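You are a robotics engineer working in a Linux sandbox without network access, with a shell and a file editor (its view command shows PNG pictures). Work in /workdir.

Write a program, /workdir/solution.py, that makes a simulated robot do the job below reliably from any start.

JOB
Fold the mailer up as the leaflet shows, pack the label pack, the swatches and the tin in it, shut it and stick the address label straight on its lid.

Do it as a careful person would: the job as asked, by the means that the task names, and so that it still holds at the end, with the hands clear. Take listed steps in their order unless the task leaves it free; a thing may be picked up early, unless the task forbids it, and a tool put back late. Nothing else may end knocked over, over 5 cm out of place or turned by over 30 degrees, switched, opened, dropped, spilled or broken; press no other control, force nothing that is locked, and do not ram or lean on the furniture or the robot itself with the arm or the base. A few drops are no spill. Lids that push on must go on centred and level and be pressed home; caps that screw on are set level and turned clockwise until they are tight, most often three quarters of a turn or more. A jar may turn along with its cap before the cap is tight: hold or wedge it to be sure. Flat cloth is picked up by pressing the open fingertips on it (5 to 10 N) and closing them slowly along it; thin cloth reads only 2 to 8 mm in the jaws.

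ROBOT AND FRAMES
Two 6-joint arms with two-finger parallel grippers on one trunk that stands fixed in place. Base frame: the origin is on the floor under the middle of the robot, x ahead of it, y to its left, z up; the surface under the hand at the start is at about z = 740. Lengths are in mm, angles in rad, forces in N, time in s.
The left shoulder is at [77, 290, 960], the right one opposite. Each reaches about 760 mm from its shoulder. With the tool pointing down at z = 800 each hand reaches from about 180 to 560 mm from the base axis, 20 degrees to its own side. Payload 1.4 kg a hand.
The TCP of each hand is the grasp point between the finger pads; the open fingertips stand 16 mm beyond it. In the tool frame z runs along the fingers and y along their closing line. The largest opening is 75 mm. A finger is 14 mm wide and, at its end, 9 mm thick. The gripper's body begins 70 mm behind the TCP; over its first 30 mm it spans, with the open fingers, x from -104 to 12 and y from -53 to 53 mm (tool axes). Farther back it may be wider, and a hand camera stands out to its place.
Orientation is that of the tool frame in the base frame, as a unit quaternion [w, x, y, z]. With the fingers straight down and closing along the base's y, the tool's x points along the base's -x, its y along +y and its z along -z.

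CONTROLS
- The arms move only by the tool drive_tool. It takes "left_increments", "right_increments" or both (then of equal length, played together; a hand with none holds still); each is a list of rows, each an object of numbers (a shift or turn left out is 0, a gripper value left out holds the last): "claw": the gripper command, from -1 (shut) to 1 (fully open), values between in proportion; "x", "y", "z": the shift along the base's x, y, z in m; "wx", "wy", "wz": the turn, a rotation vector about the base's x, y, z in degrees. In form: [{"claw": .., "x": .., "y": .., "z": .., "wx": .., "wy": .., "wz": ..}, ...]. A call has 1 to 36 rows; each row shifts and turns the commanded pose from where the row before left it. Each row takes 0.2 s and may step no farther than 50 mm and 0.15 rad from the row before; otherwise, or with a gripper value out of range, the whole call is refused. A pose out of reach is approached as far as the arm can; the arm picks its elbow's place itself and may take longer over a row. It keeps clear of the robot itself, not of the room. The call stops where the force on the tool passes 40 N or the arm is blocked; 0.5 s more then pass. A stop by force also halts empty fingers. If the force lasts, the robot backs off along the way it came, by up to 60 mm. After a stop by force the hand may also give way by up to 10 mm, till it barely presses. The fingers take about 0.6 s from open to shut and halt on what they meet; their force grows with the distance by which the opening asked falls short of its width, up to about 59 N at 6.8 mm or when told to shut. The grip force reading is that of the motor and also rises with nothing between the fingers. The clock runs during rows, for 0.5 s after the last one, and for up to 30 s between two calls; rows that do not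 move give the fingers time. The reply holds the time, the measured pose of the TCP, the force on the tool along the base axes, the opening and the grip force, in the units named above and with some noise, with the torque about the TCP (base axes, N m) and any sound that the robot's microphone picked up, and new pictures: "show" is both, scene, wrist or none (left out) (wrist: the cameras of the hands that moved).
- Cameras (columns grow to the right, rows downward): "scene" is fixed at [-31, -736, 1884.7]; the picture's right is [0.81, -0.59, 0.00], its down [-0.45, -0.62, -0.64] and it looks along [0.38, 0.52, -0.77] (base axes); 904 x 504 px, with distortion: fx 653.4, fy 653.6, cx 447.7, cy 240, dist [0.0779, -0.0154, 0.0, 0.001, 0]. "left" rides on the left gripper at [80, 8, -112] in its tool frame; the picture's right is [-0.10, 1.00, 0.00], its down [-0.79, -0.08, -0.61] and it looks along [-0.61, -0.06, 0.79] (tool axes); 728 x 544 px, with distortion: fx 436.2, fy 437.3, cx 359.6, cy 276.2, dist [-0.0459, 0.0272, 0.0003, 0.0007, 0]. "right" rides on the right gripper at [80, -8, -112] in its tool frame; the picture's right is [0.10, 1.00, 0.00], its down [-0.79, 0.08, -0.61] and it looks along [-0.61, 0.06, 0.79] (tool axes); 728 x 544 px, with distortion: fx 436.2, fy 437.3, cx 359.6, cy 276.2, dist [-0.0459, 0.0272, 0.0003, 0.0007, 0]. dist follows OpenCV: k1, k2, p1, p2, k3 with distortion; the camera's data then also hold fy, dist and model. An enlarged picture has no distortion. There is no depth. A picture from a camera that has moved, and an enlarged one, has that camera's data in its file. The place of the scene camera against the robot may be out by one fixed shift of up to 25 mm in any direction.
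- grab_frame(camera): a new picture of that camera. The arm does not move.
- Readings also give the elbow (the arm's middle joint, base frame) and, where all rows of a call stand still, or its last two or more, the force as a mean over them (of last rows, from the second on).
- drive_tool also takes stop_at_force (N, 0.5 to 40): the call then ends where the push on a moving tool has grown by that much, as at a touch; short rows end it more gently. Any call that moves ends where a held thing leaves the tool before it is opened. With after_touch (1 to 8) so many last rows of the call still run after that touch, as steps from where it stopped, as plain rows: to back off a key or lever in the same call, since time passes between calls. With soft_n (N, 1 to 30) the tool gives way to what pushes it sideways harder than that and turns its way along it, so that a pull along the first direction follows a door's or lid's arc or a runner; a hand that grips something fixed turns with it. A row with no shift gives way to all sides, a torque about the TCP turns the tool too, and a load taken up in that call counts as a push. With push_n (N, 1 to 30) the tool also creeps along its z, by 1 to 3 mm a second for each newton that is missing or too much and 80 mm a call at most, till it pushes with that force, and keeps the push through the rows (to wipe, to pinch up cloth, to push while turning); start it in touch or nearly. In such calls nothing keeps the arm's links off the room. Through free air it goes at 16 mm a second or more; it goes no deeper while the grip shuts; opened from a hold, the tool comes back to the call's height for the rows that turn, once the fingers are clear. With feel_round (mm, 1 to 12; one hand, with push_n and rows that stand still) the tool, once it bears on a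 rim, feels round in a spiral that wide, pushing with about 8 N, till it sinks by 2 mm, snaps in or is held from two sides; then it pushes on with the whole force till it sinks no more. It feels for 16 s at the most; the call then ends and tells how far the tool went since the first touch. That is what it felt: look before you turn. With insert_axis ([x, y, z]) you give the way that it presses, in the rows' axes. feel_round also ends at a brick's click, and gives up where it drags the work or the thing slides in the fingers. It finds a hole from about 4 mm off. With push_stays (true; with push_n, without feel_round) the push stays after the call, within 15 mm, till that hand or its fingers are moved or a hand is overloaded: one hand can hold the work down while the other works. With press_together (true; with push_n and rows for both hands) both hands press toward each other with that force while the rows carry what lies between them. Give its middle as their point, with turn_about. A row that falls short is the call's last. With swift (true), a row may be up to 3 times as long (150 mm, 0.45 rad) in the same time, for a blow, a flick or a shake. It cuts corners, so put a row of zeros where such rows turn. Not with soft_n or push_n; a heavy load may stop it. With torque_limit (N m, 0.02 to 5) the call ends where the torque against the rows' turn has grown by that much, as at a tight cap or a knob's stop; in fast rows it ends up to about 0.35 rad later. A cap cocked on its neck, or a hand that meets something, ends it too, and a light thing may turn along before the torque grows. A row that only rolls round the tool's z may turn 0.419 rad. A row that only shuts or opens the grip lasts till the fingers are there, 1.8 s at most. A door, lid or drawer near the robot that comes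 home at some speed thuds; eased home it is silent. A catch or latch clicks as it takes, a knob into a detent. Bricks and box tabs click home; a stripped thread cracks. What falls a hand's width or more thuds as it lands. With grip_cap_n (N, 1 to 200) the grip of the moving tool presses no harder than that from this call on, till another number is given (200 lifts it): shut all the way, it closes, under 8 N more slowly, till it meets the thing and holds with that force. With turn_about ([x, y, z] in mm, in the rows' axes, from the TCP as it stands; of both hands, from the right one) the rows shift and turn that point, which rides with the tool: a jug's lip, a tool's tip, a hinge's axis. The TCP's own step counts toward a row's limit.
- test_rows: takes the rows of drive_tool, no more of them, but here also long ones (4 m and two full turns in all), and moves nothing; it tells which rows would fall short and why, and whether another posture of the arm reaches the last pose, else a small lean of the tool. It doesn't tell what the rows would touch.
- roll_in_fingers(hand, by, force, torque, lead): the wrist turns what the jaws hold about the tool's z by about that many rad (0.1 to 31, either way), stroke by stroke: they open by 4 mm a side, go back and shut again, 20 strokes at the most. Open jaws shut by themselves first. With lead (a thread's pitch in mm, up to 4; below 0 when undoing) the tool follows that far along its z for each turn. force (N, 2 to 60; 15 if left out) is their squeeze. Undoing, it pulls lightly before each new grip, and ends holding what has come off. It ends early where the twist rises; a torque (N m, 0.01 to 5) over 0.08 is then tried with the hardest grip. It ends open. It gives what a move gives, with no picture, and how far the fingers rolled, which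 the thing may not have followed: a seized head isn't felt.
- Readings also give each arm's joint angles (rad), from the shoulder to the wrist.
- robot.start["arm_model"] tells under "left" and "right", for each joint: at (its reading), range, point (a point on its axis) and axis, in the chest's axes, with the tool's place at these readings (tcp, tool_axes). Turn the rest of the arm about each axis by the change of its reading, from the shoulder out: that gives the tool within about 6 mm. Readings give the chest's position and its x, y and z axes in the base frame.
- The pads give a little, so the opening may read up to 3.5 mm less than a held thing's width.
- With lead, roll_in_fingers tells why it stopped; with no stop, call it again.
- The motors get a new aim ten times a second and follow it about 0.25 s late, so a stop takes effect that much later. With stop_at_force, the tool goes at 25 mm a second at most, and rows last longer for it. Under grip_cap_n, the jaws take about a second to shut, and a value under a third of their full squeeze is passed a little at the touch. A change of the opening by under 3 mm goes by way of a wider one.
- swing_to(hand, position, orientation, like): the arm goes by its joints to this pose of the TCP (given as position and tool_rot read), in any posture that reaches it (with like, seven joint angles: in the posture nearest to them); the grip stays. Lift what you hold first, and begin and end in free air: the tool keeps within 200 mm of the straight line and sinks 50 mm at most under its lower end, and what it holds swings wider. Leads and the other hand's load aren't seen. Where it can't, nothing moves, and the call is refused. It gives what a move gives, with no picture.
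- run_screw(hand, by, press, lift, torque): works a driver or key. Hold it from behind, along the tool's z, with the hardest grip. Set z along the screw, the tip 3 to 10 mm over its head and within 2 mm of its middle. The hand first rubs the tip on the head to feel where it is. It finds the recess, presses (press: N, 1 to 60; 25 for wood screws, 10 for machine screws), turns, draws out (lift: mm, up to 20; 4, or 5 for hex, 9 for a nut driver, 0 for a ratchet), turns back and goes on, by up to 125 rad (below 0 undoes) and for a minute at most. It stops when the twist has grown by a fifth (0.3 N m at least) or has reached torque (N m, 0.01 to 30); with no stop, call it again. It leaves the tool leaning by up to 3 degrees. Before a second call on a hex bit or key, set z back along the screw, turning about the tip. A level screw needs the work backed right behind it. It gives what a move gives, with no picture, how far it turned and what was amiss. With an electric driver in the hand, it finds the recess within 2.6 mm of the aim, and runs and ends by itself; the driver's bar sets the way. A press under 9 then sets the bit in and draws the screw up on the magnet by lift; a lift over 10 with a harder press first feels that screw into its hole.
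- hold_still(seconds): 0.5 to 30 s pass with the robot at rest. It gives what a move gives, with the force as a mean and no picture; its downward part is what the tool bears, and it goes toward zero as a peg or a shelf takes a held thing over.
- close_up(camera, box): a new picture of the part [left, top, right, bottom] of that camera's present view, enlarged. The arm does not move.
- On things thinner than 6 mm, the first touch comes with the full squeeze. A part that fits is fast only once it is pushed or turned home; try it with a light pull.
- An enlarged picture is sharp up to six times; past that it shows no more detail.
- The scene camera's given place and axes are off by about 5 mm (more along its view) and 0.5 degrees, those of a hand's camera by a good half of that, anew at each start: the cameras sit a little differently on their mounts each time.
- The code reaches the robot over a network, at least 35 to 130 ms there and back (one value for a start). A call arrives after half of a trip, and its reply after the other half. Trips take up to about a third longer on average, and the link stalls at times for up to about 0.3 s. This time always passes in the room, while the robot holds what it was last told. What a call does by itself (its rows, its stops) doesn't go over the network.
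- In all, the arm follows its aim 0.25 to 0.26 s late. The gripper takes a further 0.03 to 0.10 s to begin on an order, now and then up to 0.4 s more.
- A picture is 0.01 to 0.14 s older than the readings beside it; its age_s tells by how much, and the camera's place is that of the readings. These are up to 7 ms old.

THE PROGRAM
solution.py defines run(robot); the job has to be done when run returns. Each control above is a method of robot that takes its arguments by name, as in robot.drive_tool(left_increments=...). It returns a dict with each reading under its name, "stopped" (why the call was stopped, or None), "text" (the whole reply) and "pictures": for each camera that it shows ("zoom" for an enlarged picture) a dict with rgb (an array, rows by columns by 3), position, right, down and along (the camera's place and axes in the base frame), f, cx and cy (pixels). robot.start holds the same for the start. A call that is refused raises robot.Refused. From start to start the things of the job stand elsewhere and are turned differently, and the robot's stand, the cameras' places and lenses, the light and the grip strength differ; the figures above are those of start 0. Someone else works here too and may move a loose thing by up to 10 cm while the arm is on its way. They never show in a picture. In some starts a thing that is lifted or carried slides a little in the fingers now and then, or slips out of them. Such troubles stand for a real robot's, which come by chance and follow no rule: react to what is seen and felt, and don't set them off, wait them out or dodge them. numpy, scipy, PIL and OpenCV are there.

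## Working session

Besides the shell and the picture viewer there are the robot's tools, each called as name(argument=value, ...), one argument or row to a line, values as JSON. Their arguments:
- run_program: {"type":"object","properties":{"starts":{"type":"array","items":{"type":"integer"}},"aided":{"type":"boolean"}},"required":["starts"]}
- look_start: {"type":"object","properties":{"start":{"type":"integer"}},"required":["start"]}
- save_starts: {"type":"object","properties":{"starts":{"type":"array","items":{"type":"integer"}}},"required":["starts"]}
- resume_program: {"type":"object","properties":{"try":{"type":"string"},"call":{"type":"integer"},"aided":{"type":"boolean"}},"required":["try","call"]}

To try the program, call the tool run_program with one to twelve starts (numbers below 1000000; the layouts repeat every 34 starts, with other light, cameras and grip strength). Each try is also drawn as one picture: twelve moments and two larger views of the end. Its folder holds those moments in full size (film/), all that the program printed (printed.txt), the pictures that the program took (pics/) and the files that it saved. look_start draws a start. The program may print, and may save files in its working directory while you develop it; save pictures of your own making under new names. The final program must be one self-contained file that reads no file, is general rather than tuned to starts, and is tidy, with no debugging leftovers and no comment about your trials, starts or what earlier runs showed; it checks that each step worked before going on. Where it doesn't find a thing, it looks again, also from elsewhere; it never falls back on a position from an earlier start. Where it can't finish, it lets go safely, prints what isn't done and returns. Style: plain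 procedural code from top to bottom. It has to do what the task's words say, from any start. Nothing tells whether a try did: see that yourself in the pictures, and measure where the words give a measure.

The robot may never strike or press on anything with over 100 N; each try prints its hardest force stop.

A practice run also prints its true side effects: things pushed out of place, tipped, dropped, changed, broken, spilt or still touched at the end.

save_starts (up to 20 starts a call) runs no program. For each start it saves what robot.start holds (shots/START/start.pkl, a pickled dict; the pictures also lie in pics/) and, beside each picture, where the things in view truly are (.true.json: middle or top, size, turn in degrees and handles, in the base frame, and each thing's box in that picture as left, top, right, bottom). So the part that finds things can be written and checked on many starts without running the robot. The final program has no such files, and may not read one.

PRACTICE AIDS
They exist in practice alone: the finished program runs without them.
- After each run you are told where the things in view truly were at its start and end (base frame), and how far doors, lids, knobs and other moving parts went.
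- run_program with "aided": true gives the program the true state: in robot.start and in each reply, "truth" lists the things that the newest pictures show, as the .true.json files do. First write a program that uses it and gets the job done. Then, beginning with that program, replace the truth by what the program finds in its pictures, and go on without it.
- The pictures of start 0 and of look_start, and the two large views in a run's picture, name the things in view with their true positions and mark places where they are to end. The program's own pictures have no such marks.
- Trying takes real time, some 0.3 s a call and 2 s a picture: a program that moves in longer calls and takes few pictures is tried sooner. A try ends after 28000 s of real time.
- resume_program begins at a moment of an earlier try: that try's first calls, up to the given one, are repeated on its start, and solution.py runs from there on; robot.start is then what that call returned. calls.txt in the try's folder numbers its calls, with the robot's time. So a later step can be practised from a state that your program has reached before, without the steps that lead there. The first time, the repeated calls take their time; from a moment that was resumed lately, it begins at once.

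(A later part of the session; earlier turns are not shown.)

```bash
cd /workdir; cp -r src src_ctx10a; cat src/b_vis.py src/b_wthings.py
```

```text
# ---------------------------------------------------------------- pictures

CUBE = np.array([(x, y, z) for x in (-0.5, 0.5) for y in (-0.5, 0.5) for z in (-0.5, 0.5)])


def camera_pose(picture):
    axes = np.array([picture["right"], picture["down"], picture["along"]]).T
    return frame(Rotation.from_matrix(axes).as_matrix(), picture["position"])


def project(picture, camera, points):
    local = (points - camera[:3, 3]) @ camera[:3, :3]
    depth = np.maximum(local[..., 2], 1e-3)
    x, y = np.clip(local[..., 0] / depth, -3, 3), np.clip(local[..., 1] / depth, -3, 3)
    if "dist" in picture:
        k1, k2, p1, p2, k3 = picture["dist"]
        r = np.minimum(x * x + y * y, 1.5)
        gain = 1 + k1 * r + k2 * r ** 2 + k3 * r ** 3
        x, y = (x * gain + 2 * p1 * x * y + p2 * (r + 2 * x * x),
                y * gain + p1 * (r + 2 * y * y) + 2 * p2 * x * y)
    return np.stack([picture["f"] * x + picture["cx"],
                     picture.get("fy", picture["f"]) * y + picture["cy"]], -1)


def sample(image, pixels, outside=np.nan):
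    pixels = pixels.astype(np.float32)
    return cv2.remap(image, pixels[..., 0], pixels[..., 1], cv2.INTER_LINEAR,
                     borderMode=cv2.BORDER_CONSTANT, borderValue=(outside,) * 3)


def yellowness(rgb):
    rgb = rgb.astype(np.float32)
    return np.minimum(rgb[..., 0], rgb[..., 1] * 1.15) - rgb[..., 2]


def gripper_blocks(opening):
    """Convex blocks that hold the fingers and the plate that carries them, in the tool's frame."""
    finger = [(7, 16, 3), (-7, 16, 3), (7, -12, 8.5), (-32, -12, 8.5), (7, -35, 15), (-52, -35, 15)]
    root = [(7, -35, 15), (-52, -35, 15), (7, -64, 23), (-104, -55, 23), (-104, -64, 23)]
    blocks = [np.array([(x, side * (opening / 2 + t), z) for x, z, thick in part for t in (0, thick)])
              for side in (-1, 1) for part in (finger, root)]
    half = max(47, opening / 2 + 23)
    return blocks + [np.array([(x, y, z) for x in (-104, 10) for y in (-half, half) for z in (-58, -90)])]


def paint_hull(mask, pixels):
    cv2.fillConvexPoly(mask, cv2.convexHull(np.round(pixels).astype(np.int32)), 1)


def grown(mask, margin):
    return cv2.dilate(mask.astype(np.uint8), np.ones((2 * margin + 1,) * 2, np.uint8)) > 0


def arms_in_picture(job, picture, camera):
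    """The part of a hand's picture that the grippers and the arms may cover."""
    mask = np.zeros(picture["rgb"].shape[:2], np.uint8)
    for arm in job.arms:
        joints = chain(arm, arm.joints)[2]
        wrist, lens, roll = carry(arm.pose, [(-44, 0, -167), (82, 0, -120), (-44, 0, -110)])
        links = [(joints[1], joints[2], 55), (joints[2], joints[3], 55), (joints[3], wrist, 55),
                 (wrist, wrist, 90), (wrist, roll, 38), (roll, lens, 24)]
        for first, second, radius in links if np.linalg.norm(lens - camera[:3, 3]) > 30 else []:
            for place in np.linspace(first, second, 9):
                ball = place + radius * 1.15 * np.vstack([np.eye(3), -np.eye(3), CUBE * 1.15])
                if carry(inverse(camera), ball)[:, 2].min() > 5:
                    paint_hull(mask, project(picture, camera, ball))
        for block in gripper_blocks(arm.width):
            if carry(inverse(camera) @ arm.pose, block)[:, 2].max() > 5:
                paint_hull(mask, project(picture, camera, carry(arm.pose, block)))
    return grown(mask, 7)


def lens_of(arm, error=None):
    error = arm.error if error is None else error
    return frame(rotation(error[12:15]), error[15:18]) @ arm.lens


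def camera_of(view):
    return true_pose(view.arm, view.joints, view.lag) @ lens_of(view.arm)


def hand_view(job, arm):
    picture = job.robot.grab_frame(camera=arm.name)["pictures"][arm.name]
    arm.joints = solve(arm, camera_pose(picture) @ inverse(arm.lens), arm.joints)[0]
    arm.pose = true_pose(arm, arm.joints, arm.lag)
    view = SimpleNamespace(picture=picture, arm=arm, joints=arm.joints, lag=arm.lag, tints=tints(picture["rgb"]))
    view.camera = camera_of(view)
    view.hidden = arms_in_picture(job, picture, view.camera)
    return view


def look(job, *arms):
    """Views from these hands, once they have come to rest."""
    take_readings(job, job.robot.hold_still(seconds=0.8))
    return [hand_view(job, arm) for arm in arms]


def tints(rgb):
    """How much each pixel is of a colour, whatever the exposure."""
    red, green, blue = cv2.GaussianBlur(rgb.astype(np.float32), (0, 0), 0.7).transpose(2, 0, 1)
    return {"warm": (np.minimum(red, 1.15 * green) - blue) / (red + 25), "orange": (red - green) / (red + 25),
            "blue": (blue - green) / (blue + 25), "green": (green - np.maximum(red, blue)) / (green + 25),
            "peach": (red - green) / (np.abs(red - blue) + 12) * (red > blue + 20),
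            "white": np.minimum(np.minimum(red, green), blue) / 255}


def floor_plan(step):
    """Points of the table's plane in front of the robot; rows run along x and columns along y."""
    x, y = np.meshgrid(np.arange(0, 900, step), np.arange(-700, 700, step), indexing="ij")
    return np.stack([x, y, np.full(x.shape, TABLE)], -1)


def plan_cell(points, step):
    return np.round((np.asarray(points)[..., 1::-1] + (700, 0)) / step).astype(np.int32)


def from_above(view, image, step):
    """An image of a view laid on the table's plane, with NaN where the view doesn't show the plane."""
    rays = floor_plan(step) - view.camera[:3, 3]
    image = np.where(view.hidden, np.nan, image).astype(np.float32)
    result = sample(image, project(view.picture, view.camera, floor_plan(step)))
    length = np.linalg.norm(rays, axis=-1)
    result[(rays @ view.camera[:3, 2] < 0.6 * length) | (rays[..., 2] > -0.3 * length)] = np.nan
    return result


# ---------------------------------------------------------------- the blank

# Half of the outline. The mailer's x runs along its long side, its y toward the lid.
HALF_OUTLINE = [
    (0, -110.8), (5, -112.2), (9, -116.2), (11, -121.6), (95, -121.6), (95, -119.8), (124.6, -117.5),
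    (149.3, -103.7), (149.3, -66), (145.4, -62.2), (95.5, -62.2), (95.5, -59), (98.3, -59), (103, -60.2),
    (161.3, -60.2), (161.3, -56), (168, -55.8), (228.2, -53), (228.2, -42), (231, -40), (231, -22),
    (228.2, -20), (228.2, 20), (231, 22), (231, 40), (228.2, 42), (228.2, 53), (168, 55.8), (161.3, 56),
    (161.3, 60.2), (103, 60.2), (98.3, 59), (95.5, 59), (95.5, 62.2), (145.4, 62.2), (149.3, 66),
    (149.3, 103.7), (124.6, 117.5), (95, 119.8), (95, 121.8), (87.3, 121.8), (87.3, 124.6), (95, 125.6),
    (104, 129.6), (114, 136.7), (122, 146.2), (132, 159.3), (140.4, 172.6), (140.4, 210.6), (87.3, 229.4),
    (87.3, 236.2), (82.2, 236.2), (82.2, 271.3), (80.5, 278.3), (75.5, 286.3), (68, 290.8), (60, 292.6)]
OUTLINE = np.array(HALF_OUTLINE + [(-x, y) for x, y in HALF_OUTLINE[:0:-1]], float)
SLOTS = [np.array([(x - 2.3, y - 12.3), (x - 2.3, y + 12.3), (x + 2.3, y + 12.3), (x + 2.3, y - 12.3)])
         for x in (-91.3, 91.3) for y in (-30.9, 30.9)]


def edge_points(polygons, height, step=4):
    points, directions = [], []
    for polygon in polygons:
        for a, b in zip(polygon, np.roll(polygon, -1, 0)):
            length = np.linalg.norm(b - a)
            if length > 7:
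                for t in np.linspace(2.5 / length, 1 - 2.5 / length, max(1, int(length / step))):
                    points.append([*(a + (b - a) * t), height])
                    directions.append([*((b - a) / length), 0])
    return np.array(points), np.array(directions)


BLANK_EDGE = edge_points([OUTLINE] + SLOTS, CARD)


def find_edges(view, score, camera, points, directions, reach, least=25):
    """For model points on an edge, the nearby place in the picture where the score drops across it."""
    pixels = project(view.picture, camera, points)
    along = project(view.picture, camera, points + directions * 0.5) - pixels
    along /= np.linalg.norm(along, axis=1)[:, None] + 1e-9
    normals = np.c_[-along[:, 1], along[:, 0]]
    offsets = np.arange(-reach - 1, reach + 1.01, 0.5)
    values = sample(score, pixels[:, None] + normals[:, None] * offsets[None, :, None])
    drops, offsets = np.nan_to_num(values[:, :-4] - values[:, 4:]), offsets[2:-2]
    best = np.argmax(np.minimum(drops, 1.8 * least) * (1 - 0.5 * np.abs(offsets) / reach) + drops * 0.05, 1)
    weights = (np.abs(offsets - offsets[best][:, None]) <= 2.1) * np.maximum(drops, 0) ** 2
    found = pixels + normals * ((weights * offsets).sum(1) / (weights.sum(1) + 1e-9))[:, None]
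    visible = np.isfinite(values[:, values.shape[1] // 2])
    return found, normals, visible & (drops[np.arange(len(best)), best] > least), visible


def card_score(view):
    score = cv2.GaussianBlur(yellowness(view.picture["rgb"]), (0, 0), 0.7)
    score[view.hidden] = np.nan
    return score


def see_blank(view, blank, reaches=(40, 30, 20, 12, 8, 5, 3, 3)):
    """Fit the flat blank's outline in one picture. Gives the camera's pose in the blank's frame,
    the weight of that fit, and the share of the outline in view that was found."""
    points, directions = BLANK_EDGE
    score, camera = card_score(view), inverse(blank) @ view.camera
    sizes = np.array([0.1] * 3 + [1e-4] * 3)

    def nudged(change):
        return camera @ frame(rotation(change[3:]), change[:3])

    for reach in reaches:
        found, normals, good, visible = find_edges(view, score, camera, points, directions, reach)
        if good.sum() < 40:
            return camera, np.zeros((6, 6)), 0.0
        for _ in range(3):
            pixels = project(view.picture, camera, points[good])
            miss = ((found[good] - pixels) * normals[good]).sum(1)
            slope = np.stack([((project(view.picture, nudged(change), points[good]) - pixels)
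                               * normals[good]).sum(1) for change in np.diag(sizes)], 1) / sizes
            trust = 1 / (1 + (5 * miss / reach) ** 2)
            weight = slope.T @ (slope * trust[:, None])
            damping = np.diag([1e-2] * 3 + [1e3] * 3) * reach
            camera = nudged(np.linalg.solve(weight + damping, slope.T @ (trust * miss)))
    return camera, weight, (np.abs(miss) < 1).sum() / visible.sum()


def note_blank(job, view):
    """Keep a hand's view of the blank for the calibration."""
    camera, weight, share = see_blank(view, job.box)
    if share < 0.5:
        return False
    spread = np.linalg.inv(weight + 1e-6 * np.eye(6)) + np.diag([0.5] * 3 + [0.002] * 3) ** 2
    job.sightings.append(SimpleNamespace(arm=view.arm, joints=view.joints, lag=view.lag, camera=camera,
                                         root=np.linalg.cholesky(np.linalg.inv(spread)).T,
                                         placing=len(job.placings) - 1))
    return True


def search_blank(views, step=6):
    """Where the blank's shape best covers the card that these views show."""
    plans = np.array([from_above(view, np.sign(view.tints["warm"] - 0.22), step) for view in views])
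    plan = np.nansum(plans, 0) / np.maximum(np.isfinite(plans).sum(0), 1)
    plan = np.pad(plan.astype(np.float32), 50)
    found = []
    for yaw in range(0, 360, 3):
        shape = np.zeros((101, 101), np.float32)
        corners = carry(turn(Z, yaw), np.c_[OUTLINE, np.zeros(len(OUTLINE))])[:, 1::-1] / step + 50
        cv2.fillPoly(shape, [np.round(corners * 16).astype(np.int32)], 1, shift=4)
        _, cover, _, (column, row) = cv2.minMaxLoc(cv2.matchTemplate(plan, shape, cv2.TM_CCORR))
        found.append((cover, *floor_plan(step)[row, column, :2], yaw))
    return flat(*max(found)[1:])


def learn_arms(job, views):
    """Find the blank in these views and fit the arms' errors to them."""
    job.sightings, job.placings = [], []
    for arm in job.arms:
        fits = [(view, search_blank([view])) for view in views
                if view.arm is arm and (view.tints["warm"] > 0.22).mean() > 0.08 and view.camera[2, 3] > 1000]
        fits = [(see_blank(view, blank), view, blank) for view, blank in fits]
        if not fits:
            return False
        _, view, job.box = max(fits, key=lambda fit: fit[0][2] * np.sqrt(fit[0][1][0, 0]))
        job.placings = job.placings or [np.array([*job.box[:2, 3], yaw_of(job.box)])]
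        if not note_blank(job, view):
            return False
    for _ in range(3):
        misfit = calibrate(job)
        job.sightings = []
        for view in views:
            view.camera = camera_of(view)
            note_blank(job, view)
    misfit = calibrate(job)
    for view in views:
        view.camera = camera_of(view)
    return misfit < 2.5 and all(sum(seen.arm is arm for seen in job.sightings) >= 5 for arm in job.arms)


def calibrate(job):
    """Fit both arms' errors and the blank's places to all sightings so far. Gives the misfit."""
    count = 2 * len(ERROR_SPREAD)

    def miss_of(seen, values):
        error = values[:count].reshape(2, -1)[HANDS.index(seen.arm.name)] * ERROR_SPREAD
        model = true_pose(seen.arm, seen.joints, seen.lag, error) @ lens_of(seen.arm, error)
        gap = inverse(flat(*values[count:].reshape(-1, 3)[seen.placing]) @ seen.camera) @ model
        return seen.root @ np.r_[gap[:3, 3], rotation_vector(gap[:3, :3])]

    values = np.r_[np.ravel([arm.error / ERROR_SPREAD for arm in job.arms]), np.ravel(job.placings)]
    for _ in range(3):
        weight = np.diag(np.r_[np.ones(count), np.full(len(values) - count, 1e-4)])
        pull, misses = np.r_[-values[:count], np.zeros(len(values) - count)], []
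        for seen in job.sightings:
            own = np.r_[HANDS.index(seen.arm.name) * count // 2 + np.arange(count // 2),
                        count + 3 * seen.placing + np.arange(3)]
            miss = miss_of(seen, values)
            slope = np.stack([miss_of(seen, values + nudge) - miss for nudge in np.eye(len(values))[own] / 100], 1) * 100
            misses.append(np.sqrt(np.mean(miss ** 2)))
            trust = min(1, 3 / misses[-1])
            weight[np.ix_(own, own)] += trust * slope.T @ slope
            pull[own] -= trust * slope.T @ miss
        values = values + np.linalg.solve(weight, pull)
    job.placings = list(values[count:].reshape(-1, 3))
    job.box = flat(*job.placings[-1])
    for arm, error in zip(job.arms, values[:count].reshape(2, -1)):
        arm.error = error * ERROR_SPREAD
        arm.pose = true_pose(arm, arm.joints, arm.lag)
        arm.goal = true_pose(arm, arm.aim, arm.lag)
    return np.median(misses)
# ---------------------------------------------------------------- the loose things

LABEL_SIZE = (60.0, 105.0, 0.0)
LABEL_HEIGHT = 815.0
RING = np.array([(np.cos(angle), np.sin(angle)) for angle in np.radians(np.arange(0, 360, 10))])
THINGS = {
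    "label pack": SimpleNamespace(
        corners=(CUBE + Z / 2) * (80, 45, 16), width=45, height=TABLE,
        levels=[("warm", 0.25), ("orange", 0.12)] + [("peach", level) for level in (0.14, 0.2, 0.26, 0.32, 0.38, 0.45)]),
    "swatches": SimpleNamespace(
        corners=(CUBE + Z / 2) * (75, 42, 17), width=42, height=TABLE, levels=[("blue", 0.2), ("blue", 0.32)]),
    "tin": SimpleNamespace(
        corners=np.array([(*spoke * 24.5, z) for spoke in RING for z in (0, 17)]), width=49, height=TABLE,
        levels=[("green", 0.05), ("green", 0.12)]),
    "address label": SimpleNamespace(
        corners=CUBE * LABEL_SIZE, width=0, height=LABEL_HEIGHT,
        levels=[("white", level) for level in (0.45, 0.55, 0.65, 0.75, 0.85, 0.93)])}


def point_on_plane(view, pixel, height):
    picture, camera = view.picture, view.camera
    ray = camera[:3, :3] @ [(pixel[0] - picture["cx"]) / picture["f"], (pixel[1] - picture["cy"]) / picture["f"], 1]
    return camera[:3, 3] + ray * (height - camera[2, 3]) / min(ray[2], -0.05)


def patches(view, levels, hidden):
    """The rims of the patches of a colour, and which of their points lie in plain view."""
    cut_off = grown(np.pad(hidden[1:-1, 1:-1], 1, constant_values=True), 3)
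    for tint, level in levels:
        mask = ((view.tints[tint] > level) & ~hidden).astype(np.uint8)
        if tint == "white":
            mask = cv2.morphologyEx(mask, cv2.MORPH_CLOSE, np.ones((5, 5), np.uint8))
            mask = cv2.morphologyEx(mask, cv2.MORPH_OPEN, cv2.getStructuringElement(cv2.MORPH_ELLIPSE, (9, 9)))
        for rim in cv2.findContours(mask, cv2.RETR_EXTERNAL, cv2.CHAIN_APPROX_NONE)[0]:
            if len(rim) > 70:
                yield rim[:, 0], ~cut_off[rim[:, 0, 1], rim[:, 0, 0]]


def fit_thing(view, corners, height, rim, plain):
    """Fit a convex thing that lies level to a patch. Gives its pose and a measure of doubt in mm."""
    middle = point_on_plane(view, rim.mean(0), height + corners[:, 2].mean())
    scale = np.linalg.norm(middle - view.camera[:3, 3]) / view.picture["f"]
    usable = plain[np.argmax(rim @ RING.T, 0)]
    extents = (rim @ RING.T).max(0) + 0.5

    def outline(values):
        return project(view.picture, view.camera, carry(flat(*values, height), corners))

    def misses(values):
        return ((outline(values) @ RING.T).max(0) - extents)[usable] * scale

    areas = [cv2.contourArea(cv2.convexHull(points.astype(np.float32))) for points in (rim, outline([*middle[:2], 0]))]
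    if usable.mean() < 0.6 or not 0.55 < areas[0] / areas[1] < 1.5:
        return None, np.inf
    guess = min(([*middle[:2], yaw] for yaw in range(0, 180, 15)), key=lambda values: np.abs(misses(values)).sum())
    fit = least_squares(misses, guess, loss="soft_l1", max_nfev=15)
    return flat(*fit.x, height), np.sqrt(np.mean(fit.fun ** 2)) + 4 * (1 - usable.mean()) + scale


def mailer_in_picture(job, view):
    mask = np.zeros(view.hidden.shape, np.uint8)
    for name, panel in PANELS.items():
        corners = np.array([(x, y, z) for x, y in panel.outline for z in (0, CARD)])
        paint_hull(mask, project(view.picture, view.camera, carry(job.box @ panel_pose(name, job.angles), corners)))
    return grown(mask, 3)


def find_thing(job, views, name, near=(450, 0), within=650, height=None):
    """The pose of a loose thing, or None. With a height it is looked for on the mailer, else beside it."""
    thing, found = THINGS[name], [(4.5, None)]
    for view in views:
        hidden = view.hidden | mailer_in_picture(job, view) if height is None else view.hidden
        for rim, plain in patches(view, thing.levels, hidden):
            place = point_on_plane(view, rim.mean(0), height or thing.height)
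            if np.linalg.norm(place[:2] - np.asarray(near)[:2]) < within and place[0] < 790:
                pose, doubt = fit_thing(view, thing.corners, height or thing.height, rim, plain)
                found.append((doubt, pose))
    return min(found, key=lambda fit: fit[0])[1]


# ---------------------------------------------------------------- the room on the table

STEP = 4


def map_table(job, views):
    """Which cells of the floor plan show the table's colour or the card, and where its front edge is."""
    blank = np.zeros(floor_plan(STEP).shape[:2], np.uint8)
    cv2.fillPoly(blank, [plan_cell(carry(job.box, np.c_[OUTLINE, np.zeros(len(OUTLINE))]), STEP)], 1)
    around = grown(blank, 12) & ~grown(blank, 3)
    votes, floor = np.zeros((2, *blank.shape)), np.zeros((2, *blank.shape))
    for arm in job.arms:
        own = [view for view in views if view.arm is arm]
        colours = np.array([[from_above(view, view.tints[tint], STEP) for tint in ("orange", "blue")] for view in own])
        usual = np.nanmedian(colours[:, :, around], axis=(0, 2))
        change = colours - usual[:, None, None]
        votes += [(np.linalg.norm(change, axis=1) < 0.07).sum(0), np.isfinite(change[:, 0]).sum(0)]
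        floor += [(change[:, 1] > 0.15).sum(0), np.isfinite(change[:, 0]).sum(0)]
    table = cv2.medianBlur(((votes[0] > 0.3 * votes[1]) | grown(blank, 2)).astype(np.uint8), 5)
    middle = slice(*plan_cell([(0, -300), (0, 300)], STEP)[:, 0])
    rows = floor[0, :, middle].sum(1) - votes[0, :, middle].sum(1)
    return table, max(150, STEP * int(np.argmax(np.cumsum(rows[:450 // STEP])) + 1))
```

```bash
cd /workdir; cat src/c_act.py src/c_plan.py src/c_things.py
```

```text
# ---------------------------------------------------------------- holding and folding

SURVEY = [(310, 440, 950, -50, -5, 0), (310, 260, 950, 50, 5, 0), (440, 290, 1040, 10, 25, 0),
          (330, 190, 1000, -40, 15, 0)]
CLOSE = [(330, 105, 860, 60, -15, 40), (370, 100, 880, 40, -30, 10), (380, 185, 860, -10, 30, -30),
         (360, 200, 880, -60, 40, 35), (410, 160, 850, -70, 45, -35), (290, 170, 890, -140, -10, 0)]
REST = (340, 280, 950, -62, 30, 0)


def viewpoint(arm, x, y, z, heading, back, aside):
    """A pose to look from, given for the left hand and mirrored for the right one."""
    heading *= arm.side
    return hand((x, y * arm.side, z), heading, carry(turn(Z, heading), (-back, aside * arm.side, 0)))


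def look_from(job, place, *arms):
    swing(job, *(item for arm in arms for item in (arm, viewpoint(arm, *place))))
    return look(job, *arms)


def rest_pose(arm):
    return viewpoint(arm, *REST)


def go_above(job, arm, pose, opening, height):
    """Bring a hand through free air to just over a pose. A hand that rests near there makes way."""
    other = job.arms[arm.side > 0]
    if np.allclose(other.goal, rest_pose(other)) and pose[1, 3] * other.side > 20:
        swing(job, other, viewpoint(other, *SURVEY[0]))
    arm.opening = opening
    swing(job, arm, shift(z=height) @ pose)


def press_down(job, force, *pairs, within=None):
    """Set fingertips gently on the card or the table and keep pressing: press_down(job, force, arm, pose, ...)."""
    pairs = list(zip(pairs[0::2], pairs[1::2]))
    move(job, *(item for arm, pose in pairs for item in (
        arm, [shift(z=22) @ pose, point(shift(z=8) @ pose, speed=40)])), within=within)
    move(job, *(item for arm, pose in pairs for item in (
        arm, [point(pose, speed=20), point(pose, push=-min(3, force / 2) * Z), point(pose, push=-force * Z)])))


def let_up(job, arm, height=70):
    move(job, arm, [point(arm.goal, push=arm.push / 3), point(arm.goal), shift(z=height) @ arm.goal])


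def room_of(arm, path):
    """How far the joints stay from their limits, the elbow from straight and the hand from the trunk."""
    poses = [getattr(way, "pose", way) for way in path]
    joints, room = posture(arm, poses[0]), np.inf
    for pose in poses:
        joints, short = solve(arm, pose, joints)
        spare = np.minimum(joints - arm.limits[:, 0] - [0, 0, 0.6, 0, 0, 0], arm.limits[:, 1] - joints)
        trunk = (np.abs(carry(pose, [(82, 0, -120), (-44, 0, -167)])[:, :2]) - (165, 485)).max(1).min()
        room = min(room, trunk / 150, spare.min() if short < 1 else -0.7 - short / 100)
    return room


def within_reach(arm, make_path, leans=(0, 10, 20, 28, 36)):
    """The path for the least of these leans that leaves the joints enough room."""
    paths = [make_path(lean) for lean in leans]
    return paths[int(np.argmax([min(room_of(arm, path), 0.2) for path in paths]))]


def wrist_heading(arm, place):
    """The heading of the hand at a place when its wrist is not rolled."""
    away = np.asarray(place)[:2] - arm.points[0][:2]
    return np.degrees(np.arctan2(away[1], away[0]))


def reaching(arm, place, going=np.zeros(3)):
    """A hand that points down at a place, leaning toward its shoulder as far as its reach asks.
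    If it is to slide that way, it also leans so that the fingertips trail the wrist."""
    away = np.r_[np.asarray(place)[:2] - arm.points[0][:2], 0]
    inward, sideways = -unit(away), np.cross(Z, unit(away))
    lean = max(np.interp(np.linalg.norm(away), [440, 520, 590, 660], [0.01, 15, 30, 44]), 18 * going @ inward)
    return hand(place, wrist_heading(arm, place), inward * lean + sideways * 8 * (going @ sideways))


def on_table(pose, opening=0.0, height=0.0):
    """The pose raised or lowered till the lowest corner of the fingertips is at this height."""
    corners = carry(pose, [(x, y * (opening / 2 + 6.5), TIP) for x in (-7, 7) for y in (-1, 1)])
    return shift(z=TABLE + height - corners[:, 2].min()) @ pose


def slide_blank(job, move_by, turn_by, force=10, speed=75, radius=118):
    """One stroke of two fingertips that press on the flat blank. The card follows only in part."""
    middle = carry(job.box, MIDDLE)
    count = int(max(abs(turn_by) / 12, np.linalg.norm(move_by) / 40)) + 1
    starts, paths = [], []
    for arm in job.arms:
        places = np.array([middle + np.r_[move_by, 0] * part
                           + carry(turn(Z, turn_by * (part - 0.5)), arm.side * radius * Y)
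                           for part in np.arange(count + 1) / count])
        ways = [unit(step) for step in np.gradient(places, axis=0)]
        poses = [on_table(reaching(arm, place, way), 0, CARD + 1) for place, way in zip(places, ways)]
        starts += [arm, poses[0]]
        pushes = [force * (0.5 * way - Z) for way in ways]
        paths += [arm, [point(poses[0], push=(pushes[0] - force * Z) / 2), point(poses[0], push=pushes[0])]
                  + [point(pose, push=push) for pose, push in zip(poses[1:], pushes[1:])]
                  + [point(poses[-1], push=-force * Z), point(poses[-1], push=-force / 3 * Z), point(poses[-1]),
                     shift(z=50) @ poses[-1]]]
        arm.opening = 0
    swing(job, *(shift(z=50) @ item if k % 2 else item for k, item in enumerate(starts)))
    try:
        press_down(job, force, *starts)
        move(job, *paths, speed=speed)
    except Stopped:
        LOG('slide stopped',job.reply['text'][:80])
        move(job, *(item for arm in job.arms for item in (arm, shift(z=50) @ arm.goal)))


def bring_blank(job, goal):
    for _ in range(10):
        turn_by = wrap(yaw_of(goal) - yaw_of(job.box))
        move_by = (carry(goal, MIDDLE) - carry(job.box, MIDDLE))[:2]
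        if abs(turn_by) < 4 and np.linalg.norm(move_by) < 12:
            return
        slide_blank(job, move_by * 1.1, np.clip(turn_by / 0.68, -72, 72))
        observe(job)


# ---------------------------------------------------------------- where to work

PACKED = {"label pack": SimpleNamespace(hand=0, down=-40, final=-42, heading=90, lean=26),
          "swatches": SimpleNamespace(hand=0, down=22, final=0, heading=90, lean=22),
          "tin": SimpleNamespace(hand=1, down=52, final=52, heading=180, lean=0)}
RIM = edge_points([OUTLINE], 0, 14)[0]
HANDS_AT_SIDES = np.array([(side * x, y, 0) for side in (-1, 1)
                           for x, y in ((324, -7), (324, 50), (324, 111), (313, -70), (252, 189))])


def distances(mask):
    """Each cell's distance from a mask, negative within it."""
    outside, inside = (cv2.distanceTransform(part.astype(np.uint8), cv2.DIST_L2, 5) for part in (~mask, mask))
    return (outside - inside) * STEP


def value_at(plan, points):
    cells = plan_cell(points, STEP)
    return plan[np.clip(cells[..., 1], 0, plan.shape[0] - 1), np.clip(cells[..., 0], 0, plan.shape[1] - 1)]


def covered(poses, outline):
    mask = np.zeros(floor_plan(STEP).shape[:2], np.uint8)
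    for pose in poses:
        cv2.fillPoly(mask, [plan_cell(carry(pose, np.c_[outline, np.zeros(len(outline))]), STEP)], 1)
    return mask > 0


def plan_places(job, views):
    """Choose where the front wall and where the sides are folded, clear of all that stands on the table."""
    table, job.edge = map_table(job, views)
    plan = floor_plan(STEP)
    loose = np.array([job.things[name][:3, 3] for name in PACKED])
    blocked = (table == 0) & (plan[..., 0] > job.edge + 40)
    blocked &= np.linalg.norm(plan[:, :, None] - loose, axis=-1).min(-1) > 68
    blocked = cv2.morphologyEx(blocked.astype(np.uint8), cv2.MORPH_OPEN, np.ones((5, 5), np.uint8)) > 0
    feeder = np.array([(-65, -30), (65, -30), (65, 90), (-65, 90)])
    job.clearance = distances(blocked | covered([job.things["address label"]], feeder))

    def cost(poses, points, margin):
        points = np.vstack([carry(pose, points) for pose in poses])
        return np.max(np.maximum(margin - value_at(job.clearance, points), 0))

    def sweep(first):
        turned = flat(*carry(first, MIDDLE)[:2], yaw_of(job.box) + np.clip(
            wrap(yaw_of(first) - yaw_of(job.box)), -45, 45)) @ shift(*-MIDDLE)
        return course(job.box, turned)[1:] + course(turned, first, count=12)

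    def cost_of_sides(place):
        x, y, yaw = place
        return (cost([flat(*place)], np.vstack([RIM, HANDS_AT_SIDES]), 22) + 2 * max(0, job.edge + 72 - x)
                + abs(x - 390) / 10 + abs(y + 15) / 15 + abs(yaw + 94) / 2)

    def cost_of_front(choice):
        first, bulge = choice
        return (cost([first], RIM, 25) + 0.5 * cost(sweep(first), RIM, 20) + 2 * max(0, job.edge + 75 - first[0, 3])
                + cost(course(first, job.second, bulge, 13), RIM, 15) + abs(wrap(yaw_of(first) - yaw_of(job.box))) / 7
                + bulge / 10 + np.linalg.norm(carry(first, MIDDLE)[:2] - (400, 0)) / 12)

    job.second = flat(*min(((x, y, yaw) for x in range(365, 416, 10) for y in range(-70, 71, 10)
                            for yaw in (-100, -94, -88, -82)), key=cost_of_sides))
    job.first, job.bulge = min(((flat(x, y, yaw) @ shift(*-MIDDLE), bulge) for x in range(370, 441, 15)
                                for y in range(-80, 81, 20) for yaw in (0, 180) for bulge in (0, 25, 50)),
                               key=cost_of_front)
    swept = covered(sweep(job.first) + course(job.first, job.second, job.bulge, 13), OUTLINE)
    job.swept = distances(swept | covered([job.second], np.array([(-262, -20), (262, -20), (262, 50), (-262, 50)])))
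    sideways = [pose[1, 3] for pose in job.things.values()]
    job.sides = min(-335, *sideways), max(335, *sideways)


def parking_spot(job, arm, name, lean=0):
    """A place on the table within easy reach, away from the mailer's way and from the other things."""
    plan = floor_plan(STEP)
    reach = np.linalg.norm(plan[..., :2] - arm.points[0][:2], axis=-1)
    others = np.min([np.linalg.norm(plan - job.things[other][:3, 3], axis=-1) for other in PACKED if other != name], 0)
    room = np.minimum.reduce([job.swept - 45, job.clearance - 75, others - 85, np.full(reach.shape, 40)])
    allowed = ((abs(reach - 365 - 4 * min(lean, 0)) < 90) & (plan[..., 0] > max(330, job.edge + 50)) & (plan[..., 1] * arm.side > 0)
               & (plan[..., 1] > job.sides[0]) & (plan[..., 1] < job.sides[1]))
    worth = room - np.linalg.norm(plan - job.things[name][:3, 3], axis=-1) / 40
    return plan[allowed][np.argmax(worth[allowed])]


# ---------------------------------------------------------------- the things to pack

def seek(job, arm, name):
    """Find a loose thing anew: from where the hand is, else from elsewhere. Tells if the first look did."""
    before = job.things[name]
    for place in [None, REST] + SURVEY:
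        pose = find_thing(job, look_from(job, place, arm) if place else look(job, arm), name,
                          before[:3, 3], 400 if place else 130)
        if pose is not None:
            turned = 0 if name == "tin" else (yaw_of(pose) - yaw_of(before) + 90) % 180 - 90
            job.things[name] = flat(*pose[:2, 3], yaw_of(before) + turned, pose[2, 3])
            return place is None
    raise Trouble(f"the {name} is nowhere to be seen")


def gripping(place, heading, lean):
    """The hand round a thing on the table, leaning back along it."""
    return on_table(hand(place, heading, carry(turn(Z, heading), -lean * X)), 0, 2.5)


def grasp_for(job, arm, name, leans):
    """The best of the grips across a thing's short side, and its lean; None where none is in reach."""
    place, found = job.things[name][:3, 3], [(0.0, None, None)]
    headings = (wrist_heading(arm, place) + np.array([0, 35, -35, 70, -70]) if name == "tin"
                else yaw_of(job.things[name]) + np.array([0, 180]))
    for heading in headings:
        for lean in leans:
            pose = gripping(place, heading, lean)
            plate = carry(pose, [(x, y, -60) for x in (-104, 10) for y in (-60, 60)])
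            room = min(room_of(arm, [pose @ shift(z=-75), pose]), 0.3) - 0.04
            found.append((room * np.interp(value_at(job.clearance, plate).min(), [-20, 15], [0.1, 1]), pose, lean))
    return max(found, key=lambda grasp: grasp[0])[1:]


def draw_near(job, arm, name):
    """Reach over a thing with the open fingers and rake it toward the shoulder."""
    place = job.things[name][:3, 3]
    outward = carry(turn(Z, wrist_heading(arm, place)), X)
    poses = [on_table(reaching(arm, place + outward * length), 30, 5) for length in (48, 10, -30, -70)]
    go_above(job, arm, poses[0], 30, 50)
    move(job, arm, [shift(z=20) @ poses[0], point(poses[0], speed=30)], within=2.5)
    move(job, arm, poses[1:] + [shift(*outward * 10 + Z * 70) @ poses[-1]], speed=70)


def holds(arm, name):
    return abs(arm.width - THINGS[name].width + 1) < 6


def pick(job, arm, name, leans):
    """Take a thing from the table. Gives the hand's lean, or None if it isn't in the hand."""
    for _ in range(4):
        before = job.things[name]
        pose, lean = grasp_for(job, arm, name, leans)
        if pose is None:
            return None
        go_above(job, arm, pose @ shift(z=-75), 75, 0)
        if not seek(job, arm, name) or np.abs(difference(job.things[name], before) * [1, 1, 1, 0, 0, 120]).max() > 20:
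            continue
        pose = job.things[name] @ inverse(before) @ pose
        try:
            move(job, arm, shift(z=26) @ pose, within=2, grip_cap_n=30)
            move(job, arm, [point(pose, speed=40), point(pose, 0), point(pose)])
        except Stopped:
            move(job, arm, [point(arm.goal, 75), shift(z=70) @ arm.goal])
            continue
        move(job, arm, shift(z=25) @ pose)
        if holds(arm, name):
            return lean
        move(job, arm, [point(pose, speed=60), point(pose, 75), point(pose), shift(z=40) @ pose])
    return None


def park(job, name):
    """See to it that a thing lies out of the mailer's way, where the hand can take it for packing."""
    arm = job.arms[PACKED[name].hand]
    for _ in range(5):
        place, spot = job.things[name][:3, 3], parking_spot(job, arm, name)
        if (value_at(job.swept, place) > min(62, value_at(job.swept, spot) - 12)
                and grasp_for(job, arm, name, [PACKED[name].lean])[0] is not None):
            return
        lean = pick(job, arm, name, (0, 15, 28, 38, 45, -15))
        LOG('park',name,place,spot,lean)
        if lean is None:
            draw_near(job, arm, name)
        else:
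            spot = parking_spot(job, arm, name, lean)
            low = value_at(job.clearance, np.linspace(job.things[name][:3, 3], spot, 12)).min() > 70
            start, goal = shift(z=-25) @ arm.goal, gripping(spot, wrist_heading(arm, spot), lean)
            lift = shift(z=40 if low else 100)
            move(job, arm, [lift @ start, lift @ goal, shift(z=15) @ goal], speed=160)
            move(job, arm, [point(shift(z=1) @ goal, speed=35), point(goal, 75), point(goal),
                            shift(z=25) @ goal, goal @ shift(z=-75)])
            job.things[name] = flat(*spot[:2], wrist_heading(arm, spot))
        seek(job, arm, name)
    raise Trouble(f"the {name} could not be moved out of the way")


def lay_in(job, arm, name):
    """Lower what the hand holds into the mailer and push it along the floor to its place."""
    way = PACKED[name]

    def pose(across, height):
        return on_table(job.box @ hand((across, -3, 0), way.heading, -way.lean * Y), 0, CARD + height)

    beside = shift(*job.box[:3, :3] @ (-arm.side * 130, -45, 0)) @ pose(way.down, 100)
    swing(job, arm, shift(z=75) @ arm.goal)
    swing(job, arm, beside)
    move(job, arm, [pose(way.down, 90), pose(way.down, 72)], within=2.5)
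    if holds(arm, name):
        move(job, arm, [pose(way.down, 25), point(pose(way.down, 5), speed=50), point(pose(way.final, 5), speed=40)])
        MARK(job,'in',arm)
        move(job, arm, [point(pose(way.final, 3.5)), point(pose(way.final, 3.5), arm.width + 8),
                        point(pose(way.final, 3.5)), point(pose(way.final, 30), speed=60)])
    move(job, arm, pose(way.final, 110))


def look_inside(job, arm):
    arm.opening = 0
    swing(job, arm, job.box @ hand((-arm.side * 45, -14, 135), 90 - arm.side * 90, -10 * Y))
    views = look(job, arm)
    swing(job, arm, rest_pose(arm))
    return views


def is_packed(job, views, name):
    pose = find_thing(job, views, name, job.box[:3, 3], 100, TABLE + CARD)
    LOG('inside',name,None if pose is None else (carry(inverse(job.box),pose[:3,3]),round(yaw_of(inverse(job.box)@pose))))
    return pose is not None and np.all(np.abs(carry(inverse(job.box), pose[:3, 3])[:2]) < (76, 45))


def pack(job, name):
    arm = job.arms[PACKED[name].hand]
    for _ in range(4):
        if pick(job, arm, name, [PACKED[name].lean]) is not None:
            lay_in(job, arm, name)
            if is_packed(job, look_inside(job, arm), name):
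                return
            seek(job, arm, name)
        park(job, name)
    raise Trouble(f"the {name} could not be packed")
```

```bash
cd /workdir; cat src/d_fold.py
```

```text
# ---------------------------------------------------------------- folding

CREASE = 0.03
OUTER, TOP, INNER = 63.0, 6.8, 60.1


def arm_at(job, side):
    """The arm on that side of the mailer, when its front wall faces the robot."""
    return job.arms[side > 0]


def direction(out, angle):
    return np.asarray(out, float) * np.cos(np.radians(angle)) + Z * np.sin(np.radians(angle))


def toward_robot(job, along):
    return along * (1 if (job.box[:3, :3] @ along)[0] < 0 else -1)


def placed(job, pose, opening=None, push=(0, 0, 0), speed=None):
    """A waypoint given in the mailer's frame."""
    return point(job.box @ pose, opening, job.box[:3, :3] @ np.asarray(push, float), speed)


def spring(length, angle, rest=0.0):
    """The torque with which a crease of this length resists being folded on from its rest."""
    return CREASE * length * min(angle - rest, 7 + 0.44 * (angle - min(rest, 0)))


def hold_down(job, arm, place, heading, lean, opening=75, force=20):
    pose = job.box @ hand(place, heading, lean)
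    pose = on_table(pose, opening, CARD + 1)
    go_above(job, arm, pose, opening, 90)
    press_down(job, force, arm, pose)


def hold_base(job, side):
    hold_down(job, arm_at(job, side), (side * 54, 24, 0), 90 + side * 90, side * 30 * X, 42, 22)


def pinch_up(job, arm, edge, out, heading, span=66, angle=35, force=22):
    """Raise a flap that lies flat: one finger presses behind its crease, the other takes its edge."""
    out, across = np.asarray(out, float), np.cross(out, Z)
    inner = -np.sign(hand((0, 0, 0), heading)[:3, 1] @ out)

    def plan(lean):
        pose = hand(edge - out * span / 2, heading, toward_robot(job, across) * lean)
        pose = on_table(job.box @ turn(across, -3, edge) @ pose, span + 10, 1)
        pivot = carry(pose, (0, inner * (span / 2 + 3), TIP))
        return [pose, turn(job.box[:3, :3] @ across, angle + 3, pivot) @ pose]

    pose = within_reach(arm, plan)[0]
    go_above(job, arm, pose, min(75, span + 10), 70)
    move(job, arm, [shift(z=25) @ pose, point(shift(z=9) @ pose, speed=40)], within=2, grip_cap_n=13)
    move(job, arm, [point(pose, speed=18), point(pose, push=-3 * Z), point(pose, push=-12 * Z)])
    arm.touch = np.array([0, inner * span / 2, TIP])
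    move(job, arm, [point(pose, push=-12 * Z), point(pose, 0, push=-12 * Z)])
    arm.touch = np.array([0, inner * (arm.width / 2 + 6), TIP])
    raised = turn(job.box[:3, :3] @ across, angle, carry(pose, arm.touch)) @ pose
    move(job, arm, [point(pose, push=-force * Z), point(raised, push=-force * Z)], speed=150)

    move(job, arm, [point(raised, 75, push=-7 * Z), point(raised), shift(z=70) @ raised], grip_cap_n=200)
    arm.touch = TIP * Z


def approach_edge(job, arm, pose, out, opening):
    """Come down beside a raised flap's edge without touching the table."""
    before = shift(*job.box[:3, :3] @ out * 12) @ pose
    go_above(job, arm, before, opening, 70)
    move(job, arm, point(shift(z=12) @ before, speed=80), within=2)
    move(job, arm, point(before, speed=25), within=2)


def lay_over(job, arm, hinge, out, size, heading, start, end, binding=0.0, lean=30):
    """Take a raised flap by its edge with the shut fingers and lay it over, so that it springs back upright.
    Past 135 degrees it may take `binding` newtons more for each degree."""
    length, width = size
    out, across = np.asarray(out, float), np.cross(out, Z)
    axis = direction(out, 90 - lean)
    lifting = np.linspace(start, 95 - lean, 5) if start < 85 - lean else np.array([start - 8])
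    angles = np.r_[lifting, np.linspace(lifting[-1], end, 7)[1:]]

    def plan(aside):
        upright = turn(across, -lean) @ hand((0, 0, 0), heading, toward_robot(job, across) * aside)
        corners = carry(upright, [(x, y, TIP) for x in (-7, 7) for y in (-6.5, 6.5)])
        rim = corners[np.argsort(corners @ direction(out, 180 - lean))[2:]].mean(0)
        bite = min(13, (length * np.sin(np.radians(start)) - 5 - rim[2] + corners[:, 2].min()) / axis[2])
        path = []
        for angle in angles:
            along, normal = direction(out, angle), direction(out, angle + 90)
            depth = np.interp(angle, [min(start, 40), 75 - lean, 95 - lean, 125 - lean], [bite, bite - 3.5, bite - 3, 12])
            place = along * length - axis * depth if angle < 90 - lean else along * (length - depth)
            corner = rim if angle < 90 else corners[np.argmax(corners @ normal)]
            pose = shift(*(hinge + place - normal * CARD / 2 - corner + across * (corner @ across))) @ upright
            push = spring(width, max(angle, start), start) / (length - 12) + binding * max(0, angle - 135)
            path.append(placed(job, pose, push=normal * push))
        return path

    def reached():
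        corners = carry(inverse(job.box) @ arm.pose, [(x, y, TIP) for x in (-7, 7) for y in (-6.5, 6.5)]) - hinge
        return np.degrees(np.arctan2(corners[:, 2], corners @ out)
                          + CARD / 2 / np.hypot(corners[:, 2], corners @ out)).max()

    path = within_reach(arm, plan)
    approach_edge(job, arm, path[0].pose, out, 0)
    move(job, arm, path[:-6], speed=50)

    move(job, arm, path[-6:], speed=70)
    MARK(job,f'over{reached():.0f}',arm)
    for _ in range(4):
        if reached() > end - 2 or np.linalg.norm(arm.force) > 27:
            break
        move(job, arm, point(arm.goal, push=arm.push + 3.5 * unit(arm.push)))
        MARK(job,f'more{reached():.0f}',arm)
    away = shift(*job.box[:3, :3] @ out * 20 + Z * 70) @ path[-5].pose
    move(job, arm, [point(way.pose, push=way.push / 3) for way in path[:-6:-1]] + [away])


def raise_front(job):
    """With the front wall to one side, the hand on that side raises it while the other holds the base."""
    far = np.sign(job.box[0, 0])
    holder, arm = job.arms[::int(far)]
    for _ in range(5):
        if job.angles["front"] > 17:
            break
        pinch_up(job, arm, np.array([-50 * far, -121.6, 0]), -Y, 90 - 90 * far)
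        observe(job, "front")
    for end in (160, 163, 165):
        hold_down(job, holder, (-45 * far, 26, 0), -90, 36 * Y, force=22)
        lay_over(job, arm, np.array([62 * far, -59, CARD / 2]), -Y, (62.6, 190), 90 - 90 * far,
                 job.angles["front"], end, 0.35)
        let_up(job, holder)
        observe(job, "front", ("front ear", -1), ("front ear", 1))
        if job.angles["front"] > 84:
            break


def grip_front(job, arm, side):
    """Hold the front wall upright, and the mailer on the table by it."""
    def grip(angle):
        return job.box @ panel_pose("front", {"front": angle}) @ inverse(
            panel_pose("front", {"front": 90})) @ hand((side * 52, -59, 38), 90 + side * 90, side * 28 * X)

    pose = grip(job.angles["front"])
    go_above(job, arm, pose, 45, 70)
    move(job, arm, point(pose, speed=60), within=2.5)
    move(job, arm, point(pose, 0), grip_cap_n=200)
    move(job, arm, [grip(89), point(grip(89), push=-5 * Z), point(grip(89), push=-10 * Z)])


def let_go(job, arm, opening=40):
    move(job, arm, [point(arm.goal, push=arm.push / 3), point(arm.goal)])
    move(job, arm, [point(arm.goal, opening), point(arm.goal), shift(z=75) @ arm.goal], grip_cap_n=200)
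    arm.touch = TIP * Z


def carry_box(job, goal, bulge=0.0):
    """Take the upright front wall between the fingers and slide the mailer to another place."""
    side = 1 if job.box[0, 0] < -0.5 else -1
    arm, places = arm_at(job, side), course(job.box, goal, bulge)
    grip = inverse(job.box) @ within_reach(arm, lambda lean: [
        place @ hand((side * 30, -59, 40), 90 + side * 90, side * lean * X) for place in places[::3]])[0]
    go_above(job, arm, job.box @ grip, 45, 70)
    move(job, arm, point(job.box @ grip, speed=60), within=2.5)
    move(job, arm, point(job.box @ grip, 0), grip_cap_n=200)
    move(job, arm, [shift(z=1) @ place @ grip for place in places[1:]], within=3)
    move(job, arm, [point(goal @ grip, 40), point(goal @ grip), shift(z=70) @ goal @ grip])
    job.box = goal
    observe(job)


def prefold_side(job, side):
    for _ in range(4):
        if job.angles["top", side] + job.angles["inner", side] > 17:
            break
        pinch_up(job, arm_at(job, side), np.array([side * 228.2, 0, 0]), side * X, 90, span=66, angle=40)
        observe(job, ("inner", side))


def prefold_back_ear(job, side):
    arm, other, name = arm_at(job, side), arm_at(job, -side), ("back ear", side)
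    for _ in range(4):
        if job.angles[name] > 19:
            break
        pinch_up(job, arm, np.array([side * 149.3, 85, 0]), side * X, 90, span=60)
        observe(job, name)
    hold_base(job, -side)
    lay_over(job, arm, np.array([side * 95, 85, CARD / 2]), side * X, (54.3, 58), 90, job.angles[name], 165)
    let_up(job, other)
    observe(job, name, "back")


def prefold_front_ear(job, side):
    """Push the ear round its upright crease with one finger, then squeeze it against the wall."""
    arm, other = arm_at(job, side), arm_at(job, -side)
    start = job.angles["front ear", side]

    def way(angle, radius, opening):
        along = np.array([side * np.cos(np.radians(angle)), np.sin(np.radians(angle)), 0])
        edge = np.array([side * 95, -59, 16]) + along * radius
        middle = edge + side * 7 * X - Y * (opening / 2 + np.interp(angle, [60, 120], [10, -1]))
        return placed(job, hand(middle, 90 + side * 90, side * 41 * X), opening)

    path = [way(min(start, 0) - 35, 45, 0), way(min(start, 0), 37, 0), way(0, 42, 0), way(30, 41, 0), way(50, 39, 0),
            way(52, 38, 20), way(54, 38, 40), way(56, 38, 60), way(80, 38, 60), way(105, 37, 60), way(130, 36, 60)]
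    squeezed = hand((side * 72, -57, 16), 90 + side * 90, side * 41 * X)
    grip_front(job, other, -side)
    go_above(job, arm, path[0].pose, 0, 80)
    move(job, arm, point(path[0].pose, speed=70), within=3)
    move(job, arm, path[1:5], speed=70)
    MARK(job,'50',arm)
    move(job, arm, path[5:], speed=70)
    MARK(job,'130',arm)
    move(job, arm, [placed(job, shift(y=-8) @ squeezed, 44), placed(job, shift(y=-2) @ squeezed, 28),
                    placed(job, squeezed, 14), placed(job, squeezed, 6), placed(job, squeezed)])
    MARK(job,'squeezed',arm)
    move(job, arm, [placed(job, shift(y=-2) @ squeezed, 28), path[-1], path[-2], path[-3], path[-4],
                    shift(z=80) @ path[-4].pose])
    let_go(job, other)
    observe(job, ("front ear", side))


def raise_back(job):
    """Swing the back wall up by its ears, hand over hand. The left hand keeps hold of it."""
    holder = None
    for side, start, end in ((-1, job.angles["back"], 34), (1, 31, 64), (-1, 61, 91)):
        arm = arm_at(job, side)

        def plan(lean):
            wall = panel_pose("back", {"back": start})
            grip = inverse(wall) @ hand(carry(wall, (side * 95, 99, 36)), 90, -lean * Y, (0, 0, TIP - 9))
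            poses = [panel_pose("back", {"back": angle}) @ grip for angle in np.linspace(start, end, 4)]
            return [placed(job, shift(z=55) @ poses[0])] + [placed(job, pose, push=-7 * Z) for pose in poses]

        path = within_reach(arm, plan, (13, 17, 21, 25))
        go_above(job, arm, path[1].pose, 45, 55)
        move(job, arm, point(path[1].pose, speed=60), within=2)
        move(job, arm, point(path[1].pose, 0), grip_cap_n=200)
        move(job, arm, point(path[1].pose, push=-4 * Z))
        if holder:
            let_go(job, holder)
            swing(job, holder, rest_pose(holder))
        move(job, arm, path[2:], speed=110)
        MARK(job,end,arm)
        holder = arm
    move(job, holder, point(holder.goal, push=-10 * Z))
    job.angles["back"] = 90
    observe(job, "back")


def side_path(job, side):
    out = side * X
    start = job.angles["top", side] + job.angles["inner", side]
    bite = min(15, INNER * np.sin(np.radians(start)) - 7)

    def way(outer, top, inner, depth, opening, tilt, aside, press):
        total = outer + top + inner
        hinge = (98.3 * out + CARD / 2 * Z + OUTER * direction(out, outer) + TOP * direction(out, outer + top))
        if total < 90 - tilt:
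            tip = hinge + direction(out, total) * INNER - direction(out, 90 - tilt) * depth
        else:
            tip = hinge + direction(out, total) * (INNER - depth)
        corner = 7 * np.sin(np.radians(aside)) * max(0, -np.cos(np.radians(total + tilt)))
        tip = tip + direction(out, total - 90) * (CARD / 2 + corner)
        back = np.interp(total + tilt, [165, 195], [6.5, 0])
        pose = turn(np.cross(Z, out), tilt) @ hand((0, 0, 0), 90, -aside * Y)
        pose = shift(*tip + direction(out, -tilt) * (back + opening / 2) + np.interp(aside, [30, 40, 51], [21, 30, 44]) * Y) @ pose
        return placed(job, pose, opening, -press * Z)

    return [way(*stage) for stage in (
        (0, 0, start, bite, 0, 25, 10, 0), (6, 6, 32, bite - 1, 0, 25, 10, 0), (20, 10, 44, 17, 0, 25, 15, 0),
        (42, 11, 54, 21, 0, 25, 22, 0), (56, 11, 63, 24, 40, 25, 24, 0), (61, 11, 77, 25, 66, 32, 24, 0),
        (63, 11, 86, 25, 66, 48, 24, 0), (66, 11, 86, 25, 43, 49, 24, 0), (79, 11, 76, 26, 43, 45, 28, 0),
        (93, 11, 68, 28, 43, 38, 32, 0), (93, 11, 92, 25, 40, 24, 36, 0), (91, 12, 117, 22, 35, 12, 40, 2),
        (90, 14, 134, 20, 28, 4, 45, 3), (90, 35, 130, 18, 19, 2, 51, 3))]


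def roll_side(job, side):
    """Lift a side flap by its edge and roll it over the ears. Tells if the jaws then straddle the wall."""
    arm = arm_at(job, side)
    path = side_path(job, side)
    if job.angles["outer", side] < 20:
        approach_edge(job, arm, path[0].pose, side * X, 0)
    else:
        path = path[2:]
        go_above(job, arm, path[0].pose, 0, 60)
    move(job, arm, path, speed=70, grip_cap_n=200)
    MARK(job,'rolled',arm,arm_at(job,-side))
    return carry(inverse(job.box) @ arm.pose, TIP * Z)[2] < 48


def lock_side(job, side):
    """Squeeze a rolled wall together and press on it with the palm; it slips down as the grip
    eases, till its tabs click. The hand stays on the wall to hold the mailer."""
    arm = arm_at(job, side)

    def way(height, opening, press, tilt=4):
        pose = turn(Y, -side * tilt, (side * 95, 0, 35)) @ hand((side * 95, 45, height), 90, -52 * Y)
        return placed(job, pose, opening, -press * Z)

    job.clicks = 0
    for press in (32, 34, 36, 36):
        arm.touch = np.array([0, 0, -85.0])
        try:
            if arm.push[2] > -10:
                move(job, arm, [way(24, 20, 3), way(18, 18, 10)], speed=40)
                MARK(job,'set',arm)
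            move(job, arm, [way(17, None, 14), way(17, 0, 14), way(16, 0, press - 8), way(16, 0, press)], grip_cap_n=200)
            MARK(job,press,arm)
            move(job, arm, [way(16, 0, press)] * 3, grip_cap_n=1)
            move(job, arm, [way(16, arm.width + 4.5, press)] * 2, grip_cap_n=200)
        except Stopped:
            pass
        MARK(job,press,arm)
        if job.clicks:
            break
    move(job, arm, [point(arm.goal, 17, 0.7 * arm.push), way(17, 17, 14), way(17, 17, 14, -2)], grip_cap_n=200)
    return job.clicks > 0


def fold_side(job, side):
    """Roll a side wall and lock it, while the other hand holds the mailer. A hand that holds the
    back wall must ease it a little, so that the rolled wall's top fits in beside it."""
    arm, holder = arm_at(job, side), arm_at(job, -side)
    hold, by_ear = point(holder.goal, push=holder.push), job.angles["outer", -side] < 45
    for _ in range(3):
        if roll_side(job, side):
            if by_ear:
                eased = job.box @ turn(X, -4, (0, 59, 0)) @ inverse(job.box) @ holder.pose
                move(job, holder, point(eased, push=-3 * Z))
            if lock_side(job, side):
                job.angles.update({("outer", side): 90, ("top", side): 85, ("inner", side): 95})
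                return
            move(job, holder, hold)
        let_go(job, arm, 60)
        observe(job, ("outer", side), ("inner", side))
    raise Trouble("a side wall did not lock")
```

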